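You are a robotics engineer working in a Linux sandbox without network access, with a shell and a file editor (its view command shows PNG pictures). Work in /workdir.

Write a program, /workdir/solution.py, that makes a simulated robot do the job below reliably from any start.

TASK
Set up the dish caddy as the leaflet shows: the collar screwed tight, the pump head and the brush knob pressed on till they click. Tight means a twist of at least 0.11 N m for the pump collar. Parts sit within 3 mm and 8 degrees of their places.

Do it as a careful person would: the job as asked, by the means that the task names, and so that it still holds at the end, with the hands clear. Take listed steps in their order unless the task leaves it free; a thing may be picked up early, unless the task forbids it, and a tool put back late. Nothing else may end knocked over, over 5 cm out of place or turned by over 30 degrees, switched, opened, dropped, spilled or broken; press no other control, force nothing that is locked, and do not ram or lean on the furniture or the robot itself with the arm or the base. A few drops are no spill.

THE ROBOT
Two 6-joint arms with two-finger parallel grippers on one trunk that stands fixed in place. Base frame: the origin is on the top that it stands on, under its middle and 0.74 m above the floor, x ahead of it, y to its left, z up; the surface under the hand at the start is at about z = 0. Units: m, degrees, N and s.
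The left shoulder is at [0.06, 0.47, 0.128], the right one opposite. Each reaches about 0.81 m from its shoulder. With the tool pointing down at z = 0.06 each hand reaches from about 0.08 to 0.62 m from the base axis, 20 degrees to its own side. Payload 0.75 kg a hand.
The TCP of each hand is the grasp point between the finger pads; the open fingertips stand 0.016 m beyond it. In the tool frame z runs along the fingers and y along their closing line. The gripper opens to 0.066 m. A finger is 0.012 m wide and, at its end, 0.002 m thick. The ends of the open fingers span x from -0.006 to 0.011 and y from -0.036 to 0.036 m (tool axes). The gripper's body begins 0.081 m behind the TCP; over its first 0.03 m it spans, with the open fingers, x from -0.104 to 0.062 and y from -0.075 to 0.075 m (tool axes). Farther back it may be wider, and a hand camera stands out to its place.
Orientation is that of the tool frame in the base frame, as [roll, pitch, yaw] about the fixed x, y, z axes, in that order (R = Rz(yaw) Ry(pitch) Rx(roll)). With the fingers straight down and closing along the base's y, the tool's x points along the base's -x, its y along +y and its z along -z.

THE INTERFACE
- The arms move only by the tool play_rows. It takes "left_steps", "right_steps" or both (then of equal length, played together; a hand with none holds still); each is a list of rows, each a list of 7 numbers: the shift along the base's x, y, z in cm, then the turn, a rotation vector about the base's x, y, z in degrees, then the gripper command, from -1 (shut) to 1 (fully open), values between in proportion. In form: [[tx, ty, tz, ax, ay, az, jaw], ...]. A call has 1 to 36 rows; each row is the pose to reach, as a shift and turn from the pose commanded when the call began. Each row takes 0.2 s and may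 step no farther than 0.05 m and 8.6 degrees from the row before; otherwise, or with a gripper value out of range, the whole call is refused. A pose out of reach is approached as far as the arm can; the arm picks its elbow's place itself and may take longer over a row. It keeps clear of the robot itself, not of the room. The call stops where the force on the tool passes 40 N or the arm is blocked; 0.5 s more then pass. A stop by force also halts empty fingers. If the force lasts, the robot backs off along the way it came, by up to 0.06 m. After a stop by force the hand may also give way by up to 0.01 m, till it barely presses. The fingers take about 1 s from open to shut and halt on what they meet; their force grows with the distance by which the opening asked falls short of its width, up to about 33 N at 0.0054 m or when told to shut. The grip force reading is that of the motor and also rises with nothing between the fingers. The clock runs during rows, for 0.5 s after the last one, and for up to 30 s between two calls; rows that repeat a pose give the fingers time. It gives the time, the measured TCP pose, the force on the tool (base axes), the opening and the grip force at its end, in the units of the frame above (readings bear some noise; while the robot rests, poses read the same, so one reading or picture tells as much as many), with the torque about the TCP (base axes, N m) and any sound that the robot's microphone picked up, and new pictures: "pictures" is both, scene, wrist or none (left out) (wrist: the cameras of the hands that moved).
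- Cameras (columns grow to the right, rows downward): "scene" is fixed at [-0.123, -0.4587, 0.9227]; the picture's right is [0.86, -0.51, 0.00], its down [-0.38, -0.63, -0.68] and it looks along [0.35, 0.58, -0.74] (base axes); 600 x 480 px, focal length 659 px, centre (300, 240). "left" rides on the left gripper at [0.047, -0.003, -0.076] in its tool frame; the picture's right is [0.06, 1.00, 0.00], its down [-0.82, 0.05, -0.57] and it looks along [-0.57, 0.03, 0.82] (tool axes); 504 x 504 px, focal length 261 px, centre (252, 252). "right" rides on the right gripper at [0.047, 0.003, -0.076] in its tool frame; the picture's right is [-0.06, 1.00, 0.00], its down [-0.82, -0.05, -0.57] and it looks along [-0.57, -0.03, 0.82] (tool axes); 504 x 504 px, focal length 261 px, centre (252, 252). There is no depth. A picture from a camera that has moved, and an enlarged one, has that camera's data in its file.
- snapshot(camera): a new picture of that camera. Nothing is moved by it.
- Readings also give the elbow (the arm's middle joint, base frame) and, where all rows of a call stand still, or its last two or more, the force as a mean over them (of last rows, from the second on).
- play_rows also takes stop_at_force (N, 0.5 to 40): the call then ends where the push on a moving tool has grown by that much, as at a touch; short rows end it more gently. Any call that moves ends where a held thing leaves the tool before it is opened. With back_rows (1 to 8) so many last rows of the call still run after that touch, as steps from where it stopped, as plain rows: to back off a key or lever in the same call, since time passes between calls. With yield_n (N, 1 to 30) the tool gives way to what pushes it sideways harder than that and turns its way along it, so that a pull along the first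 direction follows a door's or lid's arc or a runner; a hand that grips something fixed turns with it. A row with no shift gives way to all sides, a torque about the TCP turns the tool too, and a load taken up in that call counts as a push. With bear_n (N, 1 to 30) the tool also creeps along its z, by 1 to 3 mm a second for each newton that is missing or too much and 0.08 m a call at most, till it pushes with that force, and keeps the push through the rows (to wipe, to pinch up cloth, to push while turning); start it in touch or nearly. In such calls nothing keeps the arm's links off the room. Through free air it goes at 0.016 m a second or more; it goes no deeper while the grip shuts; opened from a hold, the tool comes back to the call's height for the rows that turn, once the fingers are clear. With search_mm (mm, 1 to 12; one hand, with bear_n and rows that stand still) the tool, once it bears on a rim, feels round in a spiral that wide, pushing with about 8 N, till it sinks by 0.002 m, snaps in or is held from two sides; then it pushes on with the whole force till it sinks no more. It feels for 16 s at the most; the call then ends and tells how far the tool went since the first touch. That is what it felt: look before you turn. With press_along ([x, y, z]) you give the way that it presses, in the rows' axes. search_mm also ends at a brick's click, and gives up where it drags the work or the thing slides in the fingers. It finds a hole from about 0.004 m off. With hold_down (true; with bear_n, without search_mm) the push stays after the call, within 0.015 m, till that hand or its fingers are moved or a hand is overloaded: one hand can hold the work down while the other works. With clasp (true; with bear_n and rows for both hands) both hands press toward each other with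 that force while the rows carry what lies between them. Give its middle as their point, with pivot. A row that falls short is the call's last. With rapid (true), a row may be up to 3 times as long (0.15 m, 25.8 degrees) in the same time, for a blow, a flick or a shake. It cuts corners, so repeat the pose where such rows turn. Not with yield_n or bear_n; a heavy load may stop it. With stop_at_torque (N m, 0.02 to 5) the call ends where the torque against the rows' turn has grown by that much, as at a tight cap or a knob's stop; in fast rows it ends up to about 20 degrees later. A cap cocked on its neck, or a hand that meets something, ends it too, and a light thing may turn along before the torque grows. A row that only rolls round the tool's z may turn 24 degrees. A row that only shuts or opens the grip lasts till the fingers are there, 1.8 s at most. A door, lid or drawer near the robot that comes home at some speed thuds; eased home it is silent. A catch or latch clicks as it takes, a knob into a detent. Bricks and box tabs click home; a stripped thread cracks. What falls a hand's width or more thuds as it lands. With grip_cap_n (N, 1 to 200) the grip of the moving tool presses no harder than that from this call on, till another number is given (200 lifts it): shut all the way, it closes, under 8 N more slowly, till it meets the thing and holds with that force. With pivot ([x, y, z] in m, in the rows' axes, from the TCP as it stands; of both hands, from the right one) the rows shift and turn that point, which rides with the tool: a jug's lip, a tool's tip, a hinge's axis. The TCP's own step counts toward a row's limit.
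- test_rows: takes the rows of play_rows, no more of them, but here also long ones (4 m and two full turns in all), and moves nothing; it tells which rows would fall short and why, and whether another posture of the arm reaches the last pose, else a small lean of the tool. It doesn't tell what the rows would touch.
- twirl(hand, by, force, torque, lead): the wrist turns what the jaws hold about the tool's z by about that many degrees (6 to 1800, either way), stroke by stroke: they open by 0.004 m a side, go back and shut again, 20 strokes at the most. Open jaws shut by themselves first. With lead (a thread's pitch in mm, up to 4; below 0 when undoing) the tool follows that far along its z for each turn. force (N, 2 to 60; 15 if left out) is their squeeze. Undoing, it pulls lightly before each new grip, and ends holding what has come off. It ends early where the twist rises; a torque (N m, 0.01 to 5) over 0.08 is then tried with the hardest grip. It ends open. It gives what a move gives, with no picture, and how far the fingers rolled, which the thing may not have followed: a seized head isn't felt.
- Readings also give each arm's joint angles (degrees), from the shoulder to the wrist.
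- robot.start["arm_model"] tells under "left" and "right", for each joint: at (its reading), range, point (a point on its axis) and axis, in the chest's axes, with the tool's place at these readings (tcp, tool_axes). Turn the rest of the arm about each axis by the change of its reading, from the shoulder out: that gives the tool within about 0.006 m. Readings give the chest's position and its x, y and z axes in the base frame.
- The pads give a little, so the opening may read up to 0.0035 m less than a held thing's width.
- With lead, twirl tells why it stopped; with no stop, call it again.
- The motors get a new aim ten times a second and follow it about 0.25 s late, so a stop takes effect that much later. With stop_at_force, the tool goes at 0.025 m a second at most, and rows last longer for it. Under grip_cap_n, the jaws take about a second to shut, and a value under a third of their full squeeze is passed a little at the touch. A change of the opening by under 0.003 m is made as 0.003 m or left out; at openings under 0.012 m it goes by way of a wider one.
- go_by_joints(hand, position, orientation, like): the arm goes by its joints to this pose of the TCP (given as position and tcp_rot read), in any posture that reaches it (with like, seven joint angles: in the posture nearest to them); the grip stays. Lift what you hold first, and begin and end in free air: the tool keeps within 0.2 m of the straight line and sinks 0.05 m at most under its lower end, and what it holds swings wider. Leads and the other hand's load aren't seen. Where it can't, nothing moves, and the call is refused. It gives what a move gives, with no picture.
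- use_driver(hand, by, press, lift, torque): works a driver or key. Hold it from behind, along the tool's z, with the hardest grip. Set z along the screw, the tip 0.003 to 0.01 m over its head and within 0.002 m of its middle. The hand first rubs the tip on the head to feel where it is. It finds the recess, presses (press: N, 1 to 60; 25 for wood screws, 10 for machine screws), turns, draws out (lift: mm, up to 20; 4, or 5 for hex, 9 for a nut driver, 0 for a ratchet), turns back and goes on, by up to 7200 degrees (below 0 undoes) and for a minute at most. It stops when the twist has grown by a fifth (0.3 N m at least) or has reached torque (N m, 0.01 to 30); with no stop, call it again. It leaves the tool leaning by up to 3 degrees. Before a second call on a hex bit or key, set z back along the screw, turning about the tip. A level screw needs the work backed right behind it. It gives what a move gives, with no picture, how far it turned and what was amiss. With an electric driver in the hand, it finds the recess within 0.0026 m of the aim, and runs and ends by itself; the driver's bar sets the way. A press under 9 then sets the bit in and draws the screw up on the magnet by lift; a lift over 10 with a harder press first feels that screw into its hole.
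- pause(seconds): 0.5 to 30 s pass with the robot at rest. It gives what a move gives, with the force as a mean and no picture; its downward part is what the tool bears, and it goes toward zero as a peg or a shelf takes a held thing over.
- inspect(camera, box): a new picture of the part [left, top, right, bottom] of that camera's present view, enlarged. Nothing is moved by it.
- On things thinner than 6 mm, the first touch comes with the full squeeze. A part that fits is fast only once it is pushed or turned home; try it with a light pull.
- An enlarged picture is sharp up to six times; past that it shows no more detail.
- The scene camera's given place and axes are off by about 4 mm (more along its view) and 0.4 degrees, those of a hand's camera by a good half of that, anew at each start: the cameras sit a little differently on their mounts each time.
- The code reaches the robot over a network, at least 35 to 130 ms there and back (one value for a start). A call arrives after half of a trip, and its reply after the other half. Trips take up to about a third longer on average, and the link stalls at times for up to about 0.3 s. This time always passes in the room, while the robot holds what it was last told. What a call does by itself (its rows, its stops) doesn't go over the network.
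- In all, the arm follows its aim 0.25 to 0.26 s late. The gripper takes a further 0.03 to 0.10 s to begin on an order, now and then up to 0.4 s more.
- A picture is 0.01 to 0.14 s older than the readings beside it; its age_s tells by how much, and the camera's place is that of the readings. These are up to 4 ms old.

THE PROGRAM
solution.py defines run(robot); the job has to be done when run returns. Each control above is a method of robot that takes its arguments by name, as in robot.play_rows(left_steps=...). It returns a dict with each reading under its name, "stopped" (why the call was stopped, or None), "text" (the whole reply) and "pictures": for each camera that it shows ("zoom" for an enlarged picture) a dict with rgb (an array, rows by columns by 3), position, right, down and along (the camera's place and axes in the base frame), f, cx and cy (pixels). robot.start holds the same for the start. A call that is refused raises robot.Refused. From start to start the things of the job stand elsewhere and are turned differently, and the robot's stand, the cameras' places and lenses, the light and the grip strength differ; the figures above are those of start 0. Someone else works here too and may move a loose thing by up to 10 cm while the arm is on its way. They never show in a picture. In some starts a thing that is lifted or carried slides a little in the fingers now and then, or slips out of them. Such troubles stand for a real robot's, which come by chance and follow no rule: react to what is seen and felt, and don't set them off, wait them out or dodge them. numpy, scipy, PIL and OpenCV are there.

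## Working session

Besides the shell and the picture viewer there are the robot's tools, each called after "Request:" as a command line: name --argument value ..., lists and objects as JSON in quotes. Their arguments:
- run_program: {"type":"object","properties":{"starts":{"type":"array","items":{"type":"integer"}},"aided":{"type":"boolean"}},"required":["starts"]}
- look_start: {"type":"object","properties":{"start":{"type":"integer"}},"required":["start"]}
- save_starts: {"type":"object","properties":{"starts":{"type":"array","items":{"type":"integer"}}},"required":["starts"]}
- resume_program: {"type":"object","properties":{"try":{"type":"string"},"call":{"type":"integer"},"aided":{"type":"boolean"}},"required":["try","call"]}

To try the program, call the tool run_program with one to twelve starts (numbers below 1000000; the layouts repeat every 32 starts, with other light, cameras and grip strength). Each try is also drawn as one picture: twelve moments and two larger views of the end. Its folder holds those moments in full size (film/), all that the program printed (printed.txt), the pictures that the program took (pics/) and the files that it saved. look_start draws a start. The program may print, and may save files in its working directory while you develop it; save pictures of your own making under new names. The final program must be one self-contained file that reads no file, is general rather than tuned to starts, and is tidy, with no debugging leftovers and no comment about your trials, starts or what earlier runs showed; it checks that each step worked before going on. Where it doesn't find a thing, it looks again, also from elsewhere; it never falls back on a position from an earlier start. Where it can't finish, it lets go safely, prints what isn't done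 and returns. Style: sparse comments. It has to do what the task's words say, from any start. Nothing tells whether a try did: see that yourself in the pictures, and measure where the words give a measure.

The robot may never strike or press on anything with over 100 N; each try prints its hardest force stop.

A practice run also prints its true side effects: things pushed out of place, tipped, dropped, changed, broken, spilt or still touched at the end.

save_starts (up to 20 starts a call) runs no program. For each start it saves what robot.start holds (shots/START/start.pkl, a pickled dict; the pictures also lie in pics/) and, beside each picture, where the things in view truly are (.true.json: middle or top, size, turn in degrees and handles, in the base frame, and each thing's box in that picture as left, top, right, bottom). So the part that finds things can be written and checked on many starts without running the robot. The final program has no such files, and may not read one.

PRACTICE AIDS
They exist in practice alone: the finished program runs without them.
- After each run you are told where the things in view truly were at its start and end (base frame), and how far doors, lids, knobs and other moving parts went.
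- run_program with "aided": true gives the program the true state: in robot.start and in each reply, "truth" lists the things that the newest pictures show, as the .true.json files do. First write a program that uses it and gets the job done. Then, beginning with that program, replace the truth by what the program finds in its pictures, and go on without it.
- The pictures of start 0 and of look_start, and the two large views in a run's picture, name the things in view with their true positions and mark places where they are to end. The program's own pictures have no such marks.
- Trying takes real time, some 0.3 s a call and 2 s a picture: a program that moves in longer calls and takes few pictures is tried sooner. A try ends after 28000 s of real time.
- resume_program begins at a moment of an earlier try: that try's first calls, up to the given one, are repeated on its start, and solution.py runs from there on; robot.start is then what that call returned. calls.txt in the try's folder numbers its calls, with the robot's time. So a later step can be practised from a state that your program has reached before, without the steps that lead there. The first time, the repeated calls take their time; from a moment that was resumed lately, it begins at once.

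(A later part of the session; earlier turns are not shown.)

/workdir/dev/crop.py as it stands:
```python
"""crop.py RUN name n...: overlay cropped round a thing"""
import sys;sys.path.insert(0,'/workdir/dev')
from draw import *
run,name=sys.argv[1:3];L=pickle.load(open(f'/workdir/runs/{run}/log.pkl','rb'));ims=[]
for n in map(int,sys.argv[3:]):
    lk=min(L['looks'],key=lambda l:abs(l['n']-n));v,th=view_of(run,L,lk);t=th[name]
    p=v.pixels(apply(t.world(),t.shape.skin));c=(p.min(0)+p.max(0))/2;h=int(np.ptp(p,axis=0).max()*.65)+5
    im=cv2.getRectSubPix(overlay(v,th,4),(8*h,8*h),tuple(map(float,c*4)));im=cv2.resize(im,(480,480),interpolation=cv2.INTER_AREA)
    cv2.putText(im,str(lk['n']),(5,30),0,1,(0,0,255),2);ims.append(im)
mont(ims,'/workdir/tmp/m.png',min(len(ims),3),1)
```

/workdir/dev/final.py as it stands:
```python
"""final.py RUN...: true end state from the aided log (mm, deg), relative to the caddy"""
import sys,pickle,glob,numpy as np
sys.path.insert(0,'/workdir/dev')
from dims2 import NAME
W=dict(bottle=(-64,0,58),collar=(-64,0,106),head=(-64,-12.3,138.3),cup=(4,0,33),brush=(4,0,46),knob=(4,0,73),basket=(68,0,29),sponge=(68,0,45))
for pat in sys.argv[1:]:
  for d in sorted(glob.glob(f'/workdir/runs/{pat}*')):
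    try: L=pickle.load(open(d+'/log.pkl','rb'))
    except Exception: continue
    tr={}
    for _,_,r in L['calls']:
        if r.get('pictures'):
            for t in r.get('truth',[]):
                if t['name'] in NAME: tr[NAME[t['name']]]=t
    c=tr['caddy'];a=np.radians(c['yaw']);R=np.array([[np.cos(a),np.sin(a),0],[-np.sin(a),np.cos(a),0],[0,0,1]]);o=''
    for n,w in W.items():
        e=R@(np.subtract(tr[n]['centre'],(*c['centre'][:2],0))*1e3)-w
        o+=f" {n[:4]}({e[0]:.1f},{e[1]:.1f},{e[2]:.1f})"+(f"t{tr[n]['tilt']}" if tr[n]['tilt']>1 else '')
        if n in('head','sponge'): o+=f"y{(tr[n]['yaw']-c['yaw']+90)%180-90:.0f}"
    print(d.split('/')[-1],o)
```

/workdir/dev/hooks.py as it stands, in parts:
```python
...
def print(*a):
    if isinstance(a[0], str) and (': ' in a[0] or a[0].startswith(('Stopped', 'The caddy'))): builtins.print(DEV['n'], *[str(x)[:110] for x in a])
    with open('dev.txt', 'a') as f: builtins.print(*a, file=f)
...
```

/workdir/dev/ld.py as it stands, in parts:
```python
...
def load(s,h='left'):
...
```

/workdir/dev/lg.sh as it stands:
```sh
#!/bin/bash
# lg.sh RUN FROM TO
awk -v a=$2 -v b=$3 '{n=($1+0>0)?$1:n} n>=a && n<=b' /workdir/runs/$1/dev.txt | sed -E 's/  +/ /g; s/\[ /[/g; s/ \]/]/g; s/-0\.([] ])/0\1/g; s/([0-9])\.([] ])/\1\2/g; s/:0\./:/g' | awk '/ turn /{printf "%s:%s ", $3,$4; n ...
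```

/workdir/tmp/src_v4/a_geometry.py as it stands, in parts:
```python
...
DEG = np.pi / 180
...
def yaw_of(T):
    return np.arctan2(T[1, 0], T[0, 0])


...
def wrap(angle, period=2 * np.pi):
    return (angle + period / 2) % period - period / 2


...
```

Request:
run_program --starts '[117,118,119,120,121,122,123,124,125,126,130,103]' --aided true

```text
start 117: the program ran to its end; ended at 724 s after 388 calls; force stops 0; side effects: none; picture: runs/023_start117/film.png
truly, at the start (base frame, m): stoneware caddy middle [0.347, 0.145, 0.017], turned 151.0 degrees; amber soap bottle middle [0.409, 0.332, 0.052], turned -14.0 degrees; soap pump middle [0.204, 0.324, 0.068], turned -82.0 degrees; drip cup middle [0.268, 0.003, 0.013], turned -2.0 degrees; pot brush middle [0.159, -0.081, 0.023], turned -18.0 degrees; sponge basket middle [0.142, 0.224, 0.023], turned -179.0 degrees; dry orange sponge middle [0.38, 0.001, 0.036], turned 88.0 degrees; pump collar middle [0.288, 0.276, 0.008], turned 106.0 degrees; pump head middle [0.327, 0.347, 0.009], turned -89.0 degrees; brush knob middle [0.193, 0.134, 0.014], turned 145.0 degrees; burr ring middle [0.355, -0.415, 0.012], turned -90.0 degrees; shaft bridge middle [0.275, -0.42, 0.008], turned -90.0 degrees; mill case middle [0.315, -0.29, 0.037], turned -90.0 degrees; mill crank middle [0.205, -0.427, 0.019], turned -90.0 degrees; coffee mill leaflet middle [0.564, -0.29, 0.133], turned -90.0 degrees; grounds drawer middle [0.195, -0.292, 0.018], turned 0.0 degrees
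truly, at the end (base frame, m): stoneware caddy middle [0.348, 0.144, 0.017], turned 151.0 degrees; amber soap bottle middle [0.404, 0.112, 0.058], turned -29.0 degrees; drip cup middle [0.345, 0.145, 0.033], turned 175.0 degrees; pot brush middle [0.344, 0.145, 0.046], turned 69.0 degrees; sponge basket middle [0.288, 0.178, 0.029], turned 151.0 degrees; dry orange sponge middle [0.288, 0.176, 0.045], turned -29.0 degrees; pump collar middle [0.404, 0.112, 0.106], turned 94.0 degrees; pump head middle [0.412, 0.122, 0.138], turned 138.0 degrees; brush knob middle [0.344, 0.145, 0.073], turned -178.0 degrees; burr ring middle [0.355, -0.415, 0.012], turned -90.0 degrees; shaft bridge middle [0.275, -0.42, 0.008], turned -90.0 degrees; mill crank middle [0.205, -0.427, 0.019], turned -90.0 degrees; mill case middle [0.315, -0.29, 0.037], turned -90.0 degrees; wooden pump holder middle [0.205, 0.323, 0.023], turned -83.0 degrees; coarse strainer middle [0.25, 0.67, 0.019], turned -90.0 degrees; coffee mill leaflet middle [0.564, -0.29, 0.133], turned -90.0 degrees
257 brush: stopped in row 10 (left hand): the held thing left the tool; the commanded pose is now the measured one
388 The caddy is set up.

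start 118: the program ran to its end; ended at 679 s after 383 calls; force stops 0; side effects: none; picture: runs/023_start118/film.png
truly, at the start (base frame, m): stoneware caddy middle [0.377, 0.15, 0.017], turned -94.0 degrees; amber soap bottle middle [0.253, 0.228, 0.052], turned 20.0 degrees; soap pump middle [0.276, 0.309, 0.068], turned -126.0 degrees; drip cup middle [0.186, 0.077, 0.013], turned 117.0 degrees; pot brush middle [0.128, 0.211, 0.023], turned -142.0 degrees; sponge basket middle [0.275, 0.059, 0.023], turned 171.0 degrees; dry orange sponge middle [0.185, -0.029, 0.036], turned 65.0 degrees; pump collar middle [0.208, 0.363, 0.008], turned 77.0 degrees; pump head middle [0.393, 0.321, 0.009], turned -87.0 degrees; brush knob middle [0.331, -0.06, 0.014], turned -129.0 degrees; burr ring middle [0.355, -0.415, 0.012], turned -90.0 degrees; shaft bridge middle [0.275, -0.42, 0.008], turned -90.0 degrees; wooden pump holder middle [0.276, 0.309, 0.023], turned -126.0 degrees; mill case middle [0.315, -0.29, 0.037], turned -90.0 degrees; mill crank middle [0.205, -0.427, 0.019], turned -90.0 degrees; coffee mill leaflet middle [0.564, -0.29, 0.133], turned -90.0 degrees
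truly, at the end (base frame, m): stoneware caddy middle [0.378, 0.149, 0.017], turned -95.0 degrees; amber soap bottle middle [0.384, 0.212, 0.058], turned -5.0 degrees; drip cup middle [0.379, 0.145, 0.033], turned 130.0 degrees; pot brush middle [0.379, 0.146, 0.046], turned -124.0 degrees; sponge basket middle [0.373, 0.081, 0.029], turned -95.0 degrees; dry orange sponge middle [0.374, 0.081, 0.045], turned 85.0 degrees; pump collar middle [0.384, 0.212, 0.106], turned 61.0 degrees; pump head middle [0.372, 0.213, 0.138], turned -93.0 degrees; brush knob middle [0.379, 0.146, 0.073], turned 7.0 degrees; burr ring middle [0.355, -0.415, 0.012], turned -90.0 degrees; shaft bridge middle [0.275, -0.42, 0.008], turned -90.0 degrees; mill crank middle [0.205, -0.427, 0.019], turned -90.0 degrees; mill case middle [0.315, -0.29, 0.037], turned -90.0 degrees; wooden pump holder middle [0.277, 0.308, 0.023], turned -126.0 degrees; coarse strainer middle [0.25, 0.67, 0.019], turned -90.0 degrees; coffee mill leaflet middle [0.564, -0.29, 0.133], turned -90.0 degrees
383 The caddy is set up.

start 119: the program ran to its end; ended at 654 s after 365 calls; force stops 0; side effects: none; picture: runs/023_start119/film.png
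truly, at the start (base frame, m): stoneware caddy middle [0.361, 0.218, 0.017], turned -88.0 degrees; amber soap bottle middle [0.259, 0.298, 0.052], turned -166.0 degrees; soap pump middle [0.402, 0.399, 0.068], turned -97.0 degrees; drip cup middle [0.261, 0.209, 0.013], turned -100.0 degrees; pot brush middle [0.212, 0.442, 0.023], turned 158.0 degrees; sponge basket middle [0.179, -0.028, 0.023], turned 124.0 degrees; dry orange sponge middle [0.428, -0.063, 0.036], turned 55.0 degrees; pump collar middle [0.473, 0.328, 0.008], turned 51.0 degrees; pump head middle [0.193, 0.111, 0.009], turned -161.0 degrees; brush knob middle [0.351, 0.049, 0.014], turned 33.0 degrees; burr ring middle [0.405, -0.365, 0.012], turned -90.0 degrees; shaft bridge middle [0.325, -0.37, 0.008], turned -90.0 degrees; mill case middle [0.365, -0.24, 0.037], turned -90.0 degrees; coffee mill leaflet middle [0.614, -0.24, 0.133], turned -90.0 degrees; wooden pump holder middle [0.402, 0.399, 0.023], turned -97.0 degrees; grounds drawer middle [0.245, -0.242, 0.018], turned 0.0 degrees
truly, at the end (base frame, m): stoneware caddy middle [0.362, 0.218, 0.017], turned -88.0 degrees; amber soap bottle middle [0.36, 0.281, 0.058], turned -88.0 degrees; soap pump middle [0.36, 0.282, 0.079], turned -108.0 degrees; drip cup middle [0.362, 0.213, 0.033], turned -61.0 degrees; pot brush middle [0.362, 0.213, 0.046], turned 127.0 degrees; sponge basket middle [0.364, 0.149, 0.029], turned -88.0 degrees; dry orange sponge middle [0.364, 0.149, 0.045], turned 92.0 degrees; pump collar middle [0.36, 0.281, 0.106], turned 137.0 degrees; pump head middle [0.348, 0.278, 0.138], turned -74.0 degrees; brush knob middle [0.362, 0.213, 0.073], turned 16.0 degrees; wooden pump holder middle [0.402, 0.399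, 0.023], turned -97.0 degrees; mill crank middle [0.255, -0.377, 0.019], turned -90.0 degrees; shaft bridge middle [0.325, -0.37, 0.008], turned -90.0 degrees; burr ring middle [0.405, -0.365, 0.012], turned -90.0 degrees; mill case middle [0.365, -0.24, 0.037], turned -90.0 degrees; grounds drawer middle [0.245, -0.242, 0.018], turned 0.0 degrees
365 The caddy is set up.

start 120: the program ran to its end; ended at 646 s after 366 calls; force stops 0; side effects: none; picture: runs/023_start120/film.png
truly, at the start (base frame, m): stoneware caddy middle [0.324, 0.164, 0.017], turned 33.0 degrees; amber soap bottle middle [0.399, 0.335, 0.052], turned -164.0 degrees; soap pump middle [0.327, 0.403, 0.068], turned -86.0 degrees; drip cup middle [0.23, 0.45, 0.013], turned 59.0 degrees; pot brush middle [0.229, 0.001, 0.023], turned 104.0 degrees; sponge basket middle [0.088, 0.283, 0.023], turned -122.0 degrees; dry orange sponge middle [0.303, -0.039, 0.036], turned -169.0 degrees; pump collar middle [0.315, 0.318, 0.008], turned -155.0 degrees; pump head middle [0.211, 0.293, 0.009], turned 62.0 degrees; brush knob middle [0.115, 0.04, 0.014], turned 18.0 degrees; burr ring middle [0.355, -0.415, 0.012], turned -90.0 degrees; shaft bridge middle [0.275, -0.42, 0.008], turned -90.0 degrees; wooden pump holder middle [0.327, 0.403, 0.023], turned -86.0 degrees; mill case middle [0.315, -0.29, 0.037], turned -90.0 degrees; mill crank middle [0.205, -0.427, 0.019], turned -90.0 degrees; coffee mill leaflet middle [0.564, -0.29, 0.133], turned -90.0 degrees
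truly, at the end (base frame, m): stoneware caddy middle [0.324, 0.163, 0.017], turned 33.0 degrees; amber soap bottle middle [0.271, 0.128, 0.058], turned -147.0 degrees; drip cup middle [0.328, 0.165, 0.033], turned 68.0 degrees; pot brush middle [0.328, 0.165, 0.046], turned 103.0 degrees; sponge basket middle [0.382, 0.2, 0.029], turned -147.0 degrees; dry orange sponge middle [0.383, 0.199, 0.045], turned -147.0 degrees; pump collar middle [0.271, 0.128, 0.106], turned 164.0 degrees; pump head middle [0.278, 0.117, 0.139], turned 33.0 degrees; brush knob middle [0.328, 0.165, 0.073], turned 44.0 degrees; wooden pump holder middle [0.327, 0.403, 0.023], turned -86.0 degrees; burr ring middle [0.355, -0.415, 0.012], turned -90.0 degrees; shaft bridge middle [0.275, -0.42, 0.008], turned -90.0 degrees; mill crank middle [0.205, -0.427, 0.019], turned -90.0 degrees; mill case middle [0.315, -0.29, 0.037], turned -90.0 degrees; coarse strainer middle [0.25, 0.67, 0.019], turned -90.0 degrees; coffee mill leaflet middle [0.564, -0.29, 0.133], turned -90.0 degrees
366 The caddy is set up.

start 121: the program ran to its end; ended at 702 s after 398 calls; force stops 0; side effects: none; picture: runs/023_start121/film.png
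truly, at the start (base frame, m): stoneware caddy middle [0.357, 0.129, 0.017], turned -58.0 degrees; amber soap bottle middle [0.372, 0.309, 0.052], turned 97.0 degrees; soap pump middle [0.307, 0.399, 0.068], turned -90.0 degrees; drip cup middle [0.058, 0.142, 0.013], turned -142.0 degrees; pot brush middle [0.213, 0.114, 0.023], turned 103.0 degrees; sponge basket middle [0.182, -0.052, 0.023], turned -50.0 degrees; dry orange sponge middle [0.403, -0.047, 0.036], turned 95.0 degrees; pump collar middle [0.147, 0.31, 0.008], turned -159.0 degrees; pump head middle [0.205, 0.248, 0.009], turned -78.0 degrees; brush knob middle [0.317, -0.062, 0.014], turned 12.0 degrees; bean hopper middle [0.215, -0.165, 0.017], turned -90.0 degrees; knurled grind nut middle [0.3, -0.17, 0.005], turned -90.0 degrees; burr shaft middle [0.365, -0.18, 0.052], turned -90.0 degrees; wooden pump holder middle [0.307, 0.399, 0.023], turned -90.0 degrees; dish caddy leaflet middle [0.564, 0.16, 0.133], turned -90.0 degrees; mill case middle [0.315, -0.29, 0.037], turned -90.0 degrees
truly, at the end (base frame, m): stoneware caddy middle [0.357, 0.128, 0.017], turned -58.0 degrees; amber soap bottle middle [0.324, 0.182, 0.058], turned 122.0 degrees; drip cup middle [0.36, 0.124, 0.033], turned -120.0 degrees; pot brush middle [0.359, 0.125, 0.046], turned -170.0 degrees; sponge basket middle [0.394, 0.071, 0.029], turned 122.0 degrees; dry orange sponge middle [0.395, 0.072, 0.045], turned 122.0 degrees; pump collar middle [0.324, 0.182, 0.106], turned -170.0 degrees; pump head middle [0.313, 0.176, 0.138], turned -58.0 degrees; brush knob middle [0.359, 0.125, 0.073], turned 117.0 degrees; burr ring middle [0.355, -0.415, 0.012], turned -90.0 degrees; wooden pump holder middle [0.309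, 0.398, 0.023], turned -90.0 degrees; shaft bridge middle [0.275, -0.42, 0.008], turned -90.0 degrees; mill case middle [0.315, -0.29, 0.037], turned -90.0 degrees; coffee mill leaflet middle [0.564, -0.29, 0.133], turned -90.0 degrees; grounds drawer middle [0.195, -0.292, 0.018], turned 0.0 degrees; coarse strainer middle [0.25, 0.67, 0.019], turned -90.0 degrees
398 The caddy is set up.

start 122: the program ran to its end; ended at 678 s after 368 calls; force stops 0; side effects: none; picture: runs/023_start122/film.png
truly, at the start (base frame, m): stoneware caddy middle [0.369, 0.162, 0.017], turned 74.0 degrees; amber soap bottle middle [0.403, 0.331, 0.052], turned -29.0 degrees; soap pump middle [0.243, 0.287, 0.068], turned -68.0 degrees; drip cup middle [0.194, 0.119, 0.013], turned 157.0 degrees; pot brush middle [0.101, 0.108, 0.023], turned -81.0 degrees; sponge basket middle [0.343, 0.002, 0.023], turned -82.0 degrees; dry orange sponge middle [0.186, 0.01, 0.036], turned -79.0 degrees; pump collar middle [0.375, 0.435, 0.008], turned 28.0 degrees; pump head middle [0.253, 0.471, 0.009], turned -143.0 degrees; brush knob middle [0.259, 0.369, 0.014], turned 99.0 degrees; burr ring middle [0.355, -0.415, 0.012], turned -90.0 degrees; shaft bridge middle [0.275, -0.42, 0.008], turned -90.0 degrees; mill case middle [0.315, -0.29, 0.037], turned -90.0 degrees; mill crank middle [0.205, -0.427, 0.019], turned -90.0 degrees; coffee mill leaflet middle [0.564, -0.29, 0.133], turned -90.0 degrees; wooden pump holder middle [0.243, 0.287, 0.023], turned -68.0 degrees
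truly, at the end (base frame, m): stoneware caddy middle [0.37, 0.161, 0.017], turned 74.0 degrees; amber soap bottle middle [0.352, 0.098, 0.058], turned -106.0 degrees; drip cup middle [0.371, 0.164, 0.033], turned -99.0 degrees; pot brush middle [0.372, 0.164, 0.046], turned 44.0 degrees; sponge basket middle [0.389, 0.225, 0.029], turned -106.0 degrees; dry orange sponge middle [0.388, 0.226, 0.045], turned 74.0 degrees; pump collar middle [0.352, 0.098, 0.106], turned 20.0 degrees; pump head middle [0.364, 0.095, 0.138], turned 74.0 degrees; brush knob middle [0.372, 0.164, 0.073], turned 16.0 degrees; burr ring middle [0.355, -0.415, 0.012], turned -90.0 degrees; shaft bridge middle [0.275, -0.42, 0.008], turned -90.0 degrees; mill crank middle [0.205, -0.427, 0.019], turned -90.0 degrees; mill case middle [0.315, -0.29, 0.037], turned -90.0 degrees; wooden pump holder middle [0.243, 0.286, 0.023], turned -68.0 degrees; coarse strainer middle [0.25, 0.67, 0.019], turned -90.0 degrees; coffee mill leaflet middle [0.564, -0.29, 0.133], turned -90.0 degrees
368 The caddy is set up.

start 123: the program ran to its end; ended at 694 s after 377 calls; force stops 0; side effects: none; picture: runs/023_start123/film.png
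truly, at the start (base frame, m): stoneware caddy middle [0.343, 0.196, 0.017], turned 72.0 degrees; amber soap bottle middle [0.207, 0.438, 0.052], turned 7.0 degrees; soap pump middle [0.354, 0.384, 0.068], turned -76.0 degrees; drip cup middle [0.14, 0.354, 0.013], turned -76.0 degrees; pot brush middle [0.364, -0.005, 0.023], turned -81.0 degrees; sponge basket middle [0.107, 0.197, 0.023], turned -111.0 degrees; dry orange sponge middle [0.264, 0.034, 0.036], turned 110.0 degrees; pump collar middle [0.358, 0.457, 0.008], turned 108.0 degrees; pump head middle [0.427, 0.384, 0.009], turned -111.0 degrees; brush knob middle [0.434, 0.007, 0.014], turned -64.0 degrees; burr ring middle [0.405, -0.365, 0.012], turned -90.0 degrees; shaft bridge middle [0.325, -0.37, 0.008], turned -90.0 degrees; mill crank middle [0.255, -0.377, 0.019], turned -90.0 degrees; mill case middle [0.365, -0.24, 0.037], turned -90.0 degrees; wooden pump holder middle [0.354, 0.384, 0.023], turned -76.0 degrees; coffee mill leaflet middle [0.614, -0.24, 0.133], turned -90.0 degrees
truly, at the end (base frame, m): stoneware caddy middle [0.343, 0.195, 0.017], turned 72.0 degrees; amber soap bottle middle [0.324, 0.133, 0.058], turned -108.0 degrees; drip cup middle [0.345, 0.198, 0.033], turned 8.0 degrees; pot brush middle [0.345, 0.196, 0.046], turned -121.0 degrees; sponge basket middle [0.365, 0.259, 0.029], turned -108.0 degrees; dry orange sponge middle [0.365, 0.259, 0.045], turned -108.0 degrees; pump collar middle [0.324, 0.133, 0.106], turned 8.0 degrees; pump head middle [0.336, 0.129, 0.138], turned 72.0 degrees; brush knob middle [0.345, 0.196, 0.073], turned -77.0 degrees; wooden pump holder middle [0.354, 0.384, 0.023], turned -76.0 degrees; mill crank middle [0.255, -0.377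, 0.019], turned -90.0 degrees; shaft bridge middle [0.325, -0.37, 0.008], turned -90.0 degrees; burr ring middle [0.405, -0.365, 0.012], turned -90.0 degrees; mill case middle [0.365, -0.24, 0.037], turned -90.0 degrees; grounds drawer middle [0.245, -0.242, 0.018], turned 0.0 degrees; coarse strainer middle [0.3, 0.72, 0.019], turned -90.0 degrees
377 The caddy is set up.

start 124: the program ran to its end; ended at 705 s after 389 calls; force stops 0; side effects: none; picture: runs/023_start124/film.png
truly, at the start (base frame, m): stoneware caddy middle [0.284, 0.17, 0.017], turned 167.0 degrees; amber soap bottle middle [0.276, 0.439, 0.052], turned 161.0 degrees; soap pump middle [0.225, 0.287, 0.068], turned -111.0 degrees; drip cup middle [0.093, 0.276, 0.013], turned 21.0 degrees; pot brush middle [0.045, 0.114, 0.023], turned -3.0 degrees; sponge basket middle [0.291, 0.032, 0.023], turned 34.0 degrees; dry orange sponge middle [0.192, -0.065, 0.036], turned -177.0 degrees; pump collar middle [0.081, 0.002, 0.008], turned -8.0 degrees; pump head middle [0.319, 0.324, 0.009], turned -114.0 degrees; brush knob middle [0.389, -0.02, 0.014], turned 168.0 degrees; burr ring middle [0.355, -0.415, 0.012], turned -90.0 degrees; mill case middle [0.315, -0.29, 0.037], turned -90.0 degrees; coffee mill leaflet middle [0.564, -0.29, 0.133], turned -90.0 degrees; wooden pump holder middle [0.225, 0.286, 0.023], turned -111.0 degrees; grounds drawer middle [0.195, -0.292, 0.018], turned 0.0 degrees; burr shaft middle [0.365, -0.18, 0.052], turned -90.0 degrees
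truly, at the end (base frame, m): stoneware caddy middle [0.285, 0.169, 0.017], turned 166.0 degrees; amber soap bottle middle [0.347, 0.153, 0.058], turned 167.0 degrees; soap pump middle [0.347, 0.153, 0.079], turned -111.0 degrees; drip cup middle [0.281, 0.169, 0.033], turned -73.0 degrees; pot brush middle [0.283, 0.169, 0.046], turned -165.0 degrees; sponge basket middle [0.291, 0.032, 0.023], turned 34.0 degrees; dry orange sponge middle [0.192, -0.065, 0.036], turned -177.0 degrees; pump collar middle [0.347, 0.153, 0.106], turned -61.0 degrees; pump head middle [0.35, 0.165, 0.138], turned 166.0 degrees; brush knob middle [0.283, 0.169, 0.073], turned -178.0 degrees; burr ring middle [0.355, -0.415, 0.012], turned -90.0 degrees; shaft bridge middle [0.275, -0.42, 0.008], turned -90.0 degrees; mill case middle [0.315, -0.29, 0.037], turned -90.0 degrees; wooden pump holder middle [0.225, 0.287, 0.023], turned -111.0 degrees; coarse strainer middle [0.25, 0.67, 0.019], turned -90.0 degrees; coffee mill leaflet middle [0.564, -0.29, 0.133], turned -90.0 degrees
333 brush: it is off centre
342 brush: the grip missed it
352 brush: the grip missed it
363 brush: the grip missed it
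373 brush: the grip missed it
385 brush: the grip missed it
387 Stopped: the brush could not be fitted
389 Not done: brush, basket, sponge

start 125: the program ran to its end; ended at 689 s after 378 calls; force stops 0; side effects: none; picture: runs/023_start125/film.png
truly, at the start (base frame, m): stoneware caddy middle [0.305, 0.143, 0.017], turned -91.0 degrees; amber soap bottle middle [0.325, 0.309, 0.052], turned 150.0 degrees; soap pump middle [0.392, 0.391, 0.068], turned -76.0 degrees; drip cup middle [0.158, 0.156, 0.013], turned 128.0 degrees; pot brush middle [0.16, -0.04, 0.023], turned 1.0 degrees; sponge basket middle [0.41, 0.157, 0.023], turned -157.0 degrees; dry orange sponge middle [0.334, -0.023, 0.036], turned 132.0 degrees; pump collar middle [0.115, 0.251, 0.008], turned -12.0 degrees; pump head middle [0.012, 0.268, 0.009], turned 141.0 degrees; brush knob middle [0.076, 0.069, 0.014], turned 76.0 degrees; burr ring middle [0.355, -0.415, 0.012], turned -90.0 degrees; mill case middle [0.315, -0.29, 0.037], turned -90.0 degrees; coffee mill leaflet middle [0.564, -0.29, 0.133], turned -90.0 degrees; grounds drawer middle [0.195, -0.292, 0.018], turned 0.0 degrees; burr shaft middle [0.365, -0.18, 0.052], turned -90.0 degrees; wooden pump holder middle [0.392, 0.391, 0.023], turned -76.0 degrees
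truly, at the end (base frame, m): stoneware caddy middle [0.306, 0.143, 0.017], turned -91.0 degrees; amber soap bottle middle [0.308, 0.206, 0.058], turned 179.0 degrees; drip cup middle [0.306, 0.138, 0.033], turned 132.0 degrees; pot brush middle [0.305, 0.138, 0.046], turned 163.0 degrees; sponge basket middle [0.305, 0.074, 0.029], turned -91.0 degrees; dry orange sponge middle [0.305, 0.074, 0.045], turned -91.0 degrees; pump collar middle [0.308, 0.206, 0.106], turned 5.0 degrees; pump head middle [0.296, 0.206, 0.138], turned -92.0 degrees; brush knob middle [0.305, 0.138, 0.073], turned 15.0 degrees; burr ring middle [0.355, -0.415, 0.012], turned -90.0 degrees; wooden pump holder middle [0.391, 0.391, 0.023], turned -76.0 degrees; shaft bridge middle [0.275, -0.42, 0.008], turned -90.0 degrees; mill case middle [0.315, -0.29, 0.037], turned -90.0 degrees; coarse strainer middle [0.25, 0.67, 0.019], turned -90.0 degrees; coffee mill leaflet middle [0.564, -0.29, 0.133], turned -90.0 degrees; grounds drawer middle [0.195, -0.292, 0.018], turned 0.0 degrees
378 The caddy is set up.

start 126: the program ran to its end; ended at 641 s after 361 calls; force stops 0; side effects: none; picture: runs/023_start126/film.png
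truly, at the start (base frame, m): stoneware caddy middle [0.267, 0.13, 0.017], turned -100.0 degrees; amber soap bottle middle [0.234, 0.384, 0.052], turned 61.0 degrees; soap pump middle [0.322, 0.398, 0.068], turned -78.0 degrees; drip cup middle [0.389, 0.12, 0.013], turned 56.0 degrees; pot brush middle [0.267, -0.019, 0.023], turned -27.0 degrees; sponge basket middle [0.133, 0.074, 0.023], turned -21.0 degrees; dry orange sponge middle [0.141, -0.078, 0.036], turned -154.0 degrees; pump collar middle [0.396, 0.333, 0.008], turned 32.0 degrees; pump head middle [0.11, 0.316, 0.009], turned -124.0 degrees; brush knob middle [0.2, 0.283, 0.014], turned -175.0 degrees; burr ring middle [0.355, -0.415, 0.012], turned -90.0 degrees; shaft bridge middle [0.275, -0.42, 0.008], turned -90.0 degrees; wooden pump holder middle [0.322, 0.398, 0.023], turned -78.0 degrees; mill case middle [0.315, -0.29, 0.037], turned -90.0 degrees; coffee mill leaflet middle [0.564, -0.29, 0.133], turned -90.0 degrees; mill crank middle [0.205, -0.427, 0.019], turned -90.0 degrees
truly, at the end (base frame, m): stoneware caddy middle [0.267, 0.129, 0.017], turned -100.0 degrees; amber soap bottle middle [0.279, 0.192, 0.058], turned 80.0 degrees; drip cup middle [0.267, 0.125, 0.033], turned 75.0 degrees; pot brush middle [0.267, 0.124, 0.046], turned 166.0 degrees; sponge basket middle [0.256, 0.062, 0.029], turned 80.0 degrees; dry orange sponge middle [0.257, 0.062, 0.045], turned -101.0 degrees; pump collar middle [0.279, 0.192, 0.106], turned 55.0 degrees; pump head middle [0.267, 0.194, 0.138], turned -100.0 degrees; brush knob middle [0.267, 0.124, 0.073], turned -55.0 degrees; wooden pump holder middle [0.323, 0.398, 0.023], turned -78.0 degrees; burr ring middle [0.355, -0.415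, 0.012], turned -90.0 degrees; shaft bridge middle [0.275, -0.42, 0.008], turned -90.0 degrees; mill crank middle [0.205, -0.427, 0.019], turned -90.0 degrees; mill case middle [0.315, -0.29, 0.037], turned -90.0 degrees; coarse strainer middle [0.25, 0.67, 0.019], turned -90.0 degrees; coffee mill leaflet middle [0.564, -0.29, 0.133], turned -90.0 degrees
361 The caddy is set up.

start 130: the program ran to its end; ended at 687 s after 381 calls; force stops 0; side effects: none; picture: runs/023_start130/film.png
truly, at the start (base frame, m): stoneware caddy middle [0.377, 0.212, 0.017], turned -77.0 degrees; amber soap bottle middle [0.256, 0.088, 0.052], turned -86.0 degrees; soap pump middle [0.345, 0.384, 0.068], turned -107.0 degrees; drip cup middle [0.125, 0.257, 0.013], turned -50.0 degrees; pot brush middle [0.321, -0.021, 0.023], turned 126.0 degrees; sponge basket middle [0.177, 0.139, 0.023], turned -29.0 degrees; dry orange sponge middle [0.413, 0.041, 0.036], turned 137.0 degrees; pump collar middle [0.373, 0.499, 0.008], turned -93.0 degrees; pump head middle [0.275, 0.179, 0.009], turned 168.0 degrees; brush knob middle [0.34, 0.067, 0.014], turned 47.0 degrees; burr ring middle [0.405, -0.365, 0.012], turned -90.0 degrees; shaft bridge middle [0.325, -0.37, 0.008], turned -90.0 degrees; wooden pump holder middle [0.345, 0.384, 0.023], turned -107.0 degrees; mill case middle [0.365, -0.24, 0.037], turned -90.0 degrees; coffee mill leaflet middle [0.614, -0.24, 0.133], turned -90.0 degrees; grounds drawer middle [0.245, -0.242, 0.018], turned 0.0 degrees
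truly, at the end (base frame, m): stoneware caddy middle [0.378, 0.212, 0.017], turned -77.0 degrees; amber soap bottle middle [0.364, 0.273, 0.058], turned -77.0 degrees; drip cup middle [0.38, 0.207, 0.033], turned -29.0 degrees; pot brush middle [0.38, 0.206, 0.046], turned 13.0 degrees; sponge basket middle [0.394, 0.145, 0.029], turned 103.0 degrees; dry orange sponge middle [0.396, 0.146, 0.045], turned -77.0 degrees; pump collar middle [0.364, 0.273, 0.106], turned -135.0 degrees; pump head middle [0.352, 0.271, 0.138], turned -77.0 degrees; brush knob middle [0.38, 0.206, 0.073], turned 163.0 degrees; wooden pump holder middle [0.345, 0.384, 0.023], turned -107.0 degrees; mill crank middle [0.255, -0.377, 0.019], turned -90.0 degrees; shaft bridge middle [0.325, -0.37, 0.008], turned -90.0 degrees; burr ring middle [0.405, -0.365, 0.012], turned -90.0 degrees; mill case middle [0.365, -0.24, 0.037], turned -90.0 degrees; dish caddy leaflet middle [0.566, 0.299, 0.133], turned -90.0 degrees; grounds drawer middle [0.245, -0.242, 0.018], turned 0.0 degrees
381 The caddy is set up.

start 103: the program ran to its end; ended at 805 s after 473 calls; force stops 0; side effects: none; picture: runs/023_start103/film.png
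truly, at the start (base frame, m): stoneware caddy middle [0.384, 0.202, 0.017], turned 160.0 degrees; amber soap bottle middle [0.445, 0.36, 0.052], turned -91.0 degrees; soap pump middle [0.296, 0.37, 0.068], turned -100.0 degrees; drip cup middle [0.181, 0.243, 0.013], turned -102.0 degrees; pot brush middle [0.342, 0.05, 0.023], turned -149.0 degrees; sponge basket middle [0.371, -0.057, 0.023], turned -99.0 degrees; dry orange sponge middle [0.114, 0.144, 0.036], turned 101.0 degrees; pump collar middle [0.211, 0.363, 0.008], turned 90.0 degrees; pump head middle [0.137, 0.34, 0.009], turned -87.0 degrees; brush knob middle [0.413, 0.07, 0.014], turned 149.0 degrees; bean hopper middle [0.265, -0.115, 0.017], turned -90.0 degrees; knurled grind nut middle [0.35, -0.12, 0.005], turned -90.0 degrees; burr shaft middle [0.415, -0.13, 0.052], turned -90.0 degrees; mill case middle [0.365, -0.24, 0.037], turned -90.0 degrees; grounds drawer middle [0.245, -0.242, 0.018], turned 0.0 degrees; wooden pump holder middle [0.296, 0.37, 0.023], turned -100.0 degrees
truly, at the end (base frame, m): stoneware caddy middle [0.385, 0.201, 0.017], turned 160.0 degrees; amber soap bottle middle [0.445, 0.18, 0.058], turned -110.0 degrees; drip cup middle [0.38, 0.203, 0.033], turned 170.0 degrees; pot brush middle [0.38, 0.202, 0.046], turned -97.0 degrees; sponge basket middle [0.321, 0.224, 0.029], turned 160.0 degrees; dry orange sponge middle [0.32, 0.222, 0.045], turned 161.0 degrees; pump collar middle [0.445, 0.18, 0.106], turned 73.0 degrees; pump head middle [0.45, 0.191, 0.138], turned 160.0 degrees; brush knob middle [0.38, 0.202, 0.073], turned -157.0 degrees; wooden pump holder middle [0.296, 0.37, 0.023], turned -100.0 degrees; mill crank middle [0.255, -0.377, 0.019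], turned -90.0 degrees; shaft bridge middle [0.325, -0.37, 0.008], turned -90.0 degrees; burr ring middle [0.405, -0.365, 0.012], turned -90.0 degrees; mill case middle [0.365, -0.24, 0.037], turned -90.0 degrees; grounds drawer middle [0.245, -0.242, 0.018], turned 0.0 degrees; coarse strainer middle [0.3, 0.72, 0.019], turned -90.0 degrees
388 brush: it is off centre
473 The caddy is set up.
```

```bash
cd /workdir; cd dev; python3 final.py 023; python3 held.py 023; cd ..; for r in 117 119; do grep -n "plan head" runs/023_start$r/dev.txt; done; sh dev/lg.sh 023_start117 180 216 130
```

```text
023_start103  bott(0.4,-0.8,0.0) coll(0.4,-0.8,0.0) head(-0.5,-0.5,-0.3)t2y0 cup(1.4,-0.2,0.0) brus(1.0,0.8,0.0) knob(1.0,0.8,0.0) bask(0.0,0.3,0.0) spon(0.3,2.5,0.0)y1
023_start117  bott(-0.5,0.8,0.0) coll(-0.5,0.8,0.0) head(-2.6,0.5,-0.3)y-13 cup(-0.9,0.6,0.0) brus(-0.0,1.1,0.0) knob(-0.0,1.1,0.0) bask(1.0,-0.6,0.0) spon(-0.0,1.1,0.0)y0
023_start118  bott(0.7,0.5,0.0) coll(0.7,0.5,0.0) head(0.8,0.7,-0.3)y2 cup(-0.1,1.3,0.0) brus(-1.1,1.3,0.0) knob(-1.1,1.3,0.0) bask(0.2,0.9,0.0) spon(0.1,1.9,0.0)y0
023_start119  bott(1.0,0.2,0.0) coll(1.0,0.2,0.0) head(3.5,0.4,-0.3)y14 cup(1.0,-0.2,0.0) brus(1.0,-0.2,0.0) knob(1.0,-0.2,0.0) bask(1.0,-0.4,0.0) spon(1.0,-0.4,0.0)y0
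023_start120  bott(0.5,-0.5,0.0) coll(0.5,-0.5,0.0) head(0.4,-1.2,0.7)y0 cup(0.4,-0.5,0.0) brus(0.4,-0.5,0.0) knob(0.4,-0.5,0.0) bask(0.8,-0.6,0.0) spon(1.1,-1.9,0.0)y0
023_start121  bott(0.7,0.6,0.0) coll(0.7,0.6,0.0) head(-0.0,0.4,-0.3)y0 cup(1.0,0.4,0.0) brus(-0.4,0.1,0.0) knob(-0.4,0.1,0.0) bask(-0.1,1.2,0.0) spon(-0.4,2.6,0.0)y0
023_start122  bott(-1.5,-0.1,0.0) coll(-1.5,-0.1,0.0) head(-1.1,-0.1,-0.3)y0 cup(-0.8,-0.1,0.0) brus(-0.6,-1.1,0.0) knob(-0.6,-1.1,0.0) bask(-1.2,-0.6,0.0) spon(-0.6,0.6,0.0)y0
023_start123  bott(-0.8,-1.1,0.0) coll(-0.8,-1.1,0.0) head(-0.9,-1.4,-0.3)y0 cup(-0.5,-1.0,0.0) brus(-2.4,-1.6,0.0) knob(-2.4,-1.6,0.0) bask(-0.3,-1.1,0.0) spon(-0.3,-1.1,0.0)y0
023_start124  bott(-0.0,0.5,0.0) coll(-0.0,0.5,0.0) head(-0.0,0.5,-0.3)y0 cup(-0.1,1.0,0.0) brus(-0.8,-0.2,0.0) knob(-0.8,-0.2,0.0) bask(-107.0,131.5,-6.0) spon(-34.4,249.5,-9.0)y17
023_start125  bott(1.0,0.9,0.0) coll(1.0,0.9,0.0) head(1.2,1.2,-0.3)y-1 cup(1.0,0.1,0.0) brus(1.0,-0.9,0.0) knob(1.0,-0.9,0.0) bask(1.0,0.2,0.0) spon(1.0,0.2,0.0)y0
023_start126  bott(-0.1,0.9,0.0) coll(-0.1,0.9,0.0) head(-0.0,1.0,-0.3)y0 cup(-0.1,0.7,0.0) brus(0.9,0.9,0.0) knob(0.9,0.9,0.0) bask(-0.1,0.8,0.0) spon(-0.3,1.8,0.0)y-1
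023_start130  bott(1.4,0.1,0.0) coll(1.4,0.1,0.0) head(0.7,0.2,-0.3)y0 cup(1.3,0.8,0.0) brus(2.3,0.6,0.0) knob(2.3,0.6,0.0) bask(0.9,0.5,0.0) spon(0.4,2.7,0.0)y0
bottle 12 mean [ 0.2  0.4 -0.3 64.1] sd [0.6 0.7 0.4 7.2] min [-1.1 -0.9 -1.2 52.5] max [ 1.2  1.3  0.4 74.5] tries 111111111111
pump 12 mean [ 0.1 -0.  -0.1 75.3] sd [0.7 0.8 0.8 6. ] min [-1.4 -1.1 -1.2 63.9] max [ 1.3  1.7  1.8 82.7] tries 111111111111
collar 12 mean [-0.1  0.1  0.2 59.1] sd [0.7 0.6 0.4 6.5] min [-1.  -0.8 -0.6 48.1] max [ 1.1  1.   0.7 69.1] tries 111111111111
head 12 mean [ 0.2  0.1  0.3 55.9] sd [0.6 1.2 0.5 8.2] min [-0.7 -2.3 -0.6 44.2] max [ 1.2  3.1  1.1 67.7] tries 211111113111
cup 12 mean [ 0.5  0.2  0.3 75.7] sd [0.5 0.4 0.4 7.4] min [-0.4 -0.3 -0.2 68. ] max [ 1.3  1.   1.1 93.1] tries 111111111111
brush 12 mean [ 0.4 -0.1 -0.1 73.8] sd [ 0.4  0.4  0.5 10.1] min [-0.7 -0.8 -1.5 52.7] max [ 0.9  0.5  0.7 87.4] tries 211111111111
knob 12 mean [ 0.8  0.3  0.4 75.4] sd [0.6 0.8 0.4 9.7] min [-0.1 -0.9 -0.2 50.4] max [ 2.3  2.8  1.  85.5] tries 111112111111
basket 11 mean [ 0.   0.   0.1 76.4] sd [0.9 0.5 0.5 6.5] min [-1.4 -0.8 -0.8 62. ] max [ 1.7  0.9  0.9 85.2] tries 21111111111
sponge 11 mean [ 1.1  0.3  0.2 72.1] sd [1.  0.6 0.7 5.8] min [-1.  -0.8 -0.8 60.5] max [ 2.9  1.3  1.6 80.1] tries 11111111111
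135:187 plan head [ 0.7 70.  70.   0. ]
139:189 plan head [ 0.6 90.  90.   0. ]
135:190 plan head [ 0.4 90.  90.   0. ]
708:8 714:6 720:10 726:24 729:29 187 look caddy:85 collar:73 pump:71 bottle:72 sponge:88 [-0.1 -0.1 -0.1 0 0.2 0] 
187 sits? collar 77 64 2 [0.2 -0.2 0.1 -0.1 0 0]
187 plan head [0.7 70 70 0]
189 look head:00 [0 0 0 0 0 0] 
189 found head 49 [325.1 410]
189 look head:57 [0 0 0.3 0 0 0] 
189 plan head [0.6 90 90 0]
191 look head:56 [0 0 0.5 0 0 0] 
196 gripped 21.1 23.8
197 look head:63 [0 0 0 0 0 0] 
197 in hand [0.1 0.2 -0.3 -0.8 0 0.7]
200 look caddy:81 head:47 collar:54 cup:60 pump:32 bottle:82 sponge:90 [0 -0.2 -0.1 -0.1 0 0] 
200 slide 45 55 [0 0 0 0 0 0]
205 look caddy:77 head:44 collar:57 cup:44 pump:28 bottle:75 sponge:95 [-0.3 0.1 -0.1 -0.2 -0.1 0] 
205 offer 14.0 [0.2 0 -2]
206 down 9.0 [-0.1 0.6 0.1] [14.8 -16.1 4.4]
207 down 6.0 [0.5 1 1.3] [-1.7 -0.8 4.8]
208 down 0.0 [0.9 0.6 3.7] [10.3 -8.6 16.7]
209 down -3.0 [0.9 0.5 6.3] [9.7 -7.9 17.7]
210 look caddy:82 head:43 collar:56 cup:48 bottle:73 sponge:94 [-0.2 0.1 -0.2 -0.2 0 0] 
210 slide 44 54 [0 0 0 0 0 0]
210 rests at 3.3 3.5
211 press 4.0 [0.5 1 3.6] [-12.3 12.3 -0.7]
212 press 6.0 [0.6 0.9 1.7] [3.4 -2.9 11.7]
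213 press 8.0 [0.6 0.5 1.6] [-3.6 6.4 8.8]
214 SOUND heard snap
214 press 10.0 [0.3 0.3 0] [1.7 0.4 15.1]
216 opened 52.8 aside -0.6
```

```bash
cd /workdir; sh dev/lg.sh 023_start119 188 204 130; cd dev; python3 crop.py 023_start117 head 191 197 205; cp ../tmp/m.png ../tmp/m1.png; python3 crop.py 023_start119 head 192 198 203; python3 mont.py ../tmp/m.png 1 1 ../tmp/m1.png ../tmp/m.png; python3 - <<'E'
import pickle,numpy as np,sys
sys.path.insert(0,'../src')
from a_geometry import *
import glob
for r in sorted(glob.glob('../runs/023*')):
    L=pickle.load(open(r+'/log.pkl','rb'));o=[]
    for lk in L['looks']:
        if 'head' in lk['marks'] and 'head' in lk['truth'] and 150<lk['n']<260:
            o.append(f"{lk['n']}{'h' if lk['held'] else ''}:{wrap(yaw_of(lk['things']['head'])-lk['truth']['head']['yaw']*DEG)/DEG:.0f}")
    print(r[-3:],' '.join(o))
E
```

```text
190 look caddy:86 holder:93 pump:80 collar:74 bottle:87 [0 -0.1 -0.1 -0.1 0 0] 
190 sits? collar 74 77 2 [0.4 -0.2 0.1 0.1 -0.3 0]
190 plan head [0.4 90 90 0]
192 look head:74 cup:99 basket:76 [-0.1 0.1 0.8 0.1 0 0] 
199 gripped 21.0 30.3
200 look head:71 basket:78 [-0.1 0 1 0.1 0.1 0] 
200 in hand [-0.2 -0.3 0.6 -1 0.1 -0.5]
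203 look caddy:86 holder:73 pump:26 head:46 collar:65 bottle:82 [0 -0.1 0 0 0 0] 
203 slide 47 57 [0 0 0 0 0 0]
103 198:1 204h:1 208h:-0 213h:-1 218h:-0 222h:-0 226h:-0 228h:-0 233h:-0 239:0
117 189:11 189:0 191:-0 197h:1 200h:12 205h:12 210h:12 218:12
118 171:-1 192:-1 195:19 195:-0 197:-0 203h:0 206h:-2 209h:-3 213h:-2 219:-2 257h:0
119 192:0 200h:-0 203h:-11 206h:-13 210h:-14 215:-14 250h:-14
120 197:-0 203h:-0 206h:-0 211h:-1 216h:-0 220:-0
121 195:-0 202h:-1 205h:1 208h:0 213h:0 218:0 254h:0
122 188:-1 194h:-2 198h:0 203h:0 208h:-0 213:-0
123 196:1 202h:0 206h:1 211h:1 216h:3 220:2
124 166:-1 190:-0 192:-1 198h:-0 201h:-1 203h:-0 206h:0 211h:0 214h:-0 218h:-0 222h:-0 227:-1
125 190:-1 197h:-1 201h:0 204h:0 209h:-0 213:-0 248h:1 252h:0 259h:0
126 185:-1 191h:-1 194h:-1 199h:-1 204h:-1 208:-0
130 166:1 188:-0 194h:0 198h:1 202h:2 207h:1 211:1 256h:0
```

View /workdir/tmp/m.png

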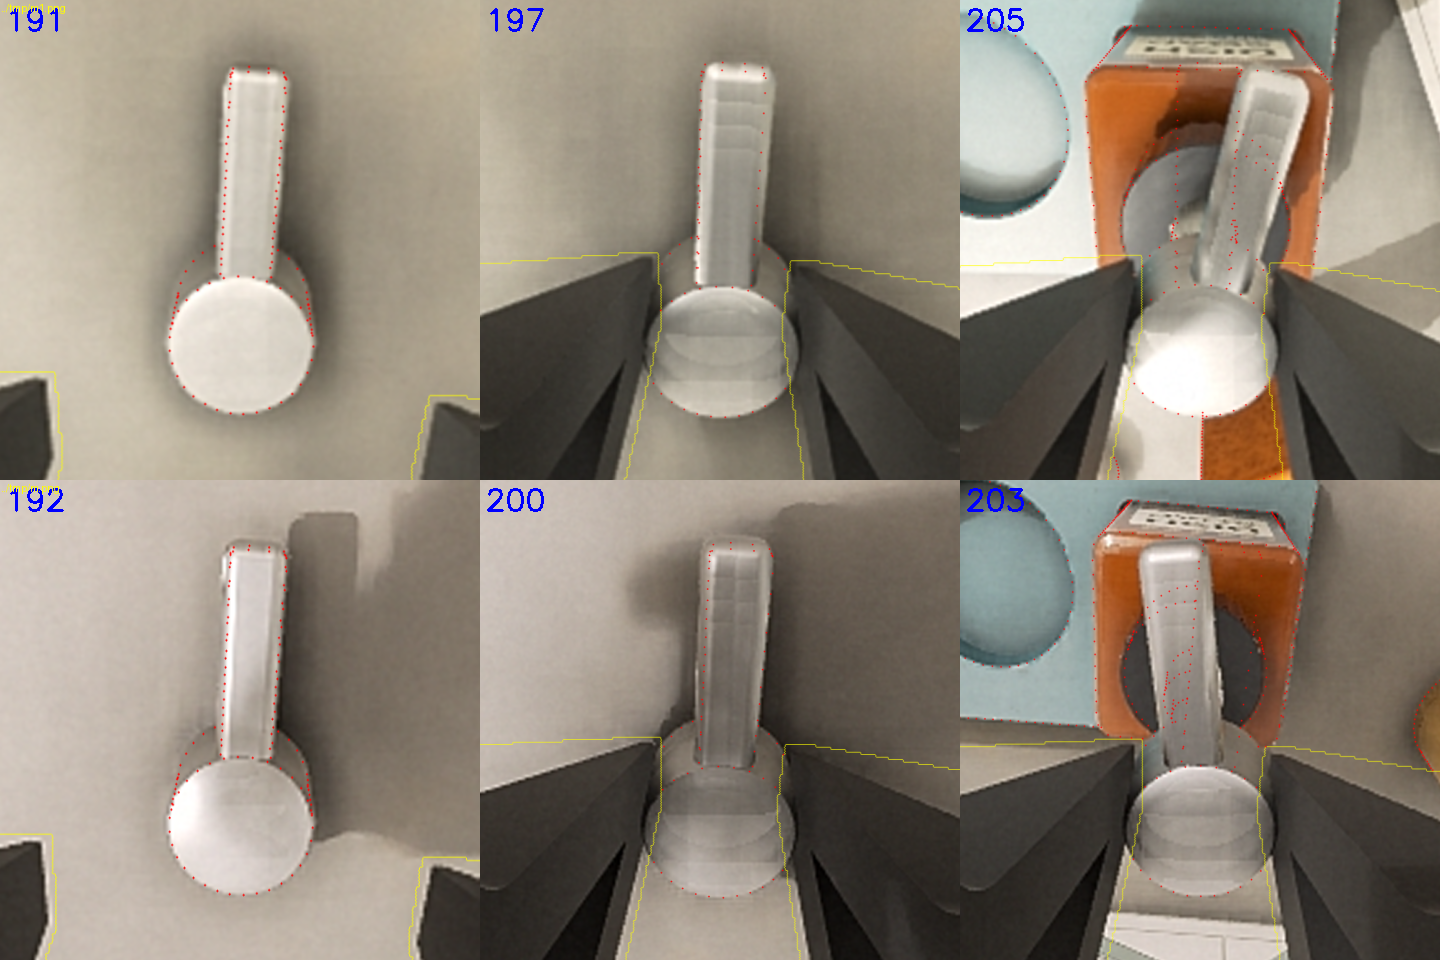

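```bash
cd /workdir; sh dev/lg.sh 023_start124 255 345 125 | grep -v " down \| press \| look "; sh dev/lg.sh 023_start130 350 381 125 | grep -v " down "; cd dev; python3 crop.py 023_start130 sponge 353 363 368 376 379
```

```text
259 gripped 42.5 17.8
260 in hand [-0.6 0.2 1.8 0.5 0.4 0.3]
264 slide 82 92 [0 0 0 0 0 0]
266 offer 27.0 [0.1 0.1 -0.4]
272 slide 59 69 [0 0 0 0 0 0]
272 rests at -0.2 0.3
277 offer 0.5 [-1.1 -1 0]
282 offer 0.5 [1.1 0.6 0.4]
284 offer 0.5 [-0.7 -0.7 0.3]
286 offer 0.5 [0.2 1 0.2]
288 opened 66.0 aside 0.9
290 sits? brush 89 70 4 [-1.2 -0.6 0 0.1 0.1 -0.1]
290 off centre brush 1.3
290 plan knob [1.1 285 120 12]
300 gripped 32.8 26.4
301 in hand [-0.1 1 -1.1 0.6 0 0.5]
305 slide 76 86 [0 0 0 0 0 0]
309 offer 13.0 [-0.3 -0.3 0.4]
314 slide 71 81 [0 0 0 0 0 0]
314 rests at 1.5 1.2
320 opened 65.5 aside 1.1
322 sits? knob 75 81 2 [0.3 -0.3 0.4 0.9 -0.5 -0.1]
330 SOUND heard snap
333 sits? knob 85 81 2 [0.2 0.1 0.1 0.1 -0.2 0]
333 off centre brush 2.6
brush: it is off centre
333 plan brush [2.3 15 300 -18]
342 gripped 38.0 17.5
brush: the grip missed it
344 plan brush [2.1 135 90 12]
353 look caddy:80 sponge:69 collar:41 knob:78 cup:68 brush:77 basket:83 bottle:85 [0.2 0 0.2 0 -0.2 0] held err [-1.3 -0.1 5.
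353 slide 73 86 [0.9 -0.2 3.2 -0.1 0.1 0.2]
358 look caddy:80 sponge:80 knob:79 cup:68 brush:73 basket:82 bottle:92 [0 0 0 0 -0.2 0] held err [-1.5 0 1.6] tilt 0.2/0
358 offer 47.0 [0.8 0.1 1.6]
366 look caddy:76 sponge:77 knob:77 cup:73 brush:82 basket:87 [0 0.1 0.1 0.1 -0.1 0] held err [-1.3 0.8 1.4] tilt 0.2/0
366 slide 77 87 [0 0 0 0 0 0]
366 rests at 1.5 1.4
371 look caddy:74 sponge:72 knob:78 cup:69 brush:81 basket:87 [0 0 0.2 0.1 -0.1 0] held err [-0.9 0.2 1.1] tilt 0.7/0
371 offer 0.5 [0.5 -0.9 0.5]
376 look caddy:79 sponge:76 knob:78 cup:68 brush:80 basket:86 [0 0 0 0.1 -0.1 0] held err [-1 0.4 1.2] tilt 0.6/1
376 offer 0.5 [0.5 -0.1 0.7]
378 opened 59.9 aside 0.1
380 look caddy:82 sponge:77 knob:81 cup:68 brush:79 basket:82 bottle:82 [0.1 0 0.4 0.1 -0.1 0] 
380 sits? sponge 84 59 5 [-0.4 1 0.3 0.3 -0.1 0]
380 off centre brush 0.8
380 off centre sponge 1.1
The caddy is set up.
cpu 50 calls 381 time 687.0
```

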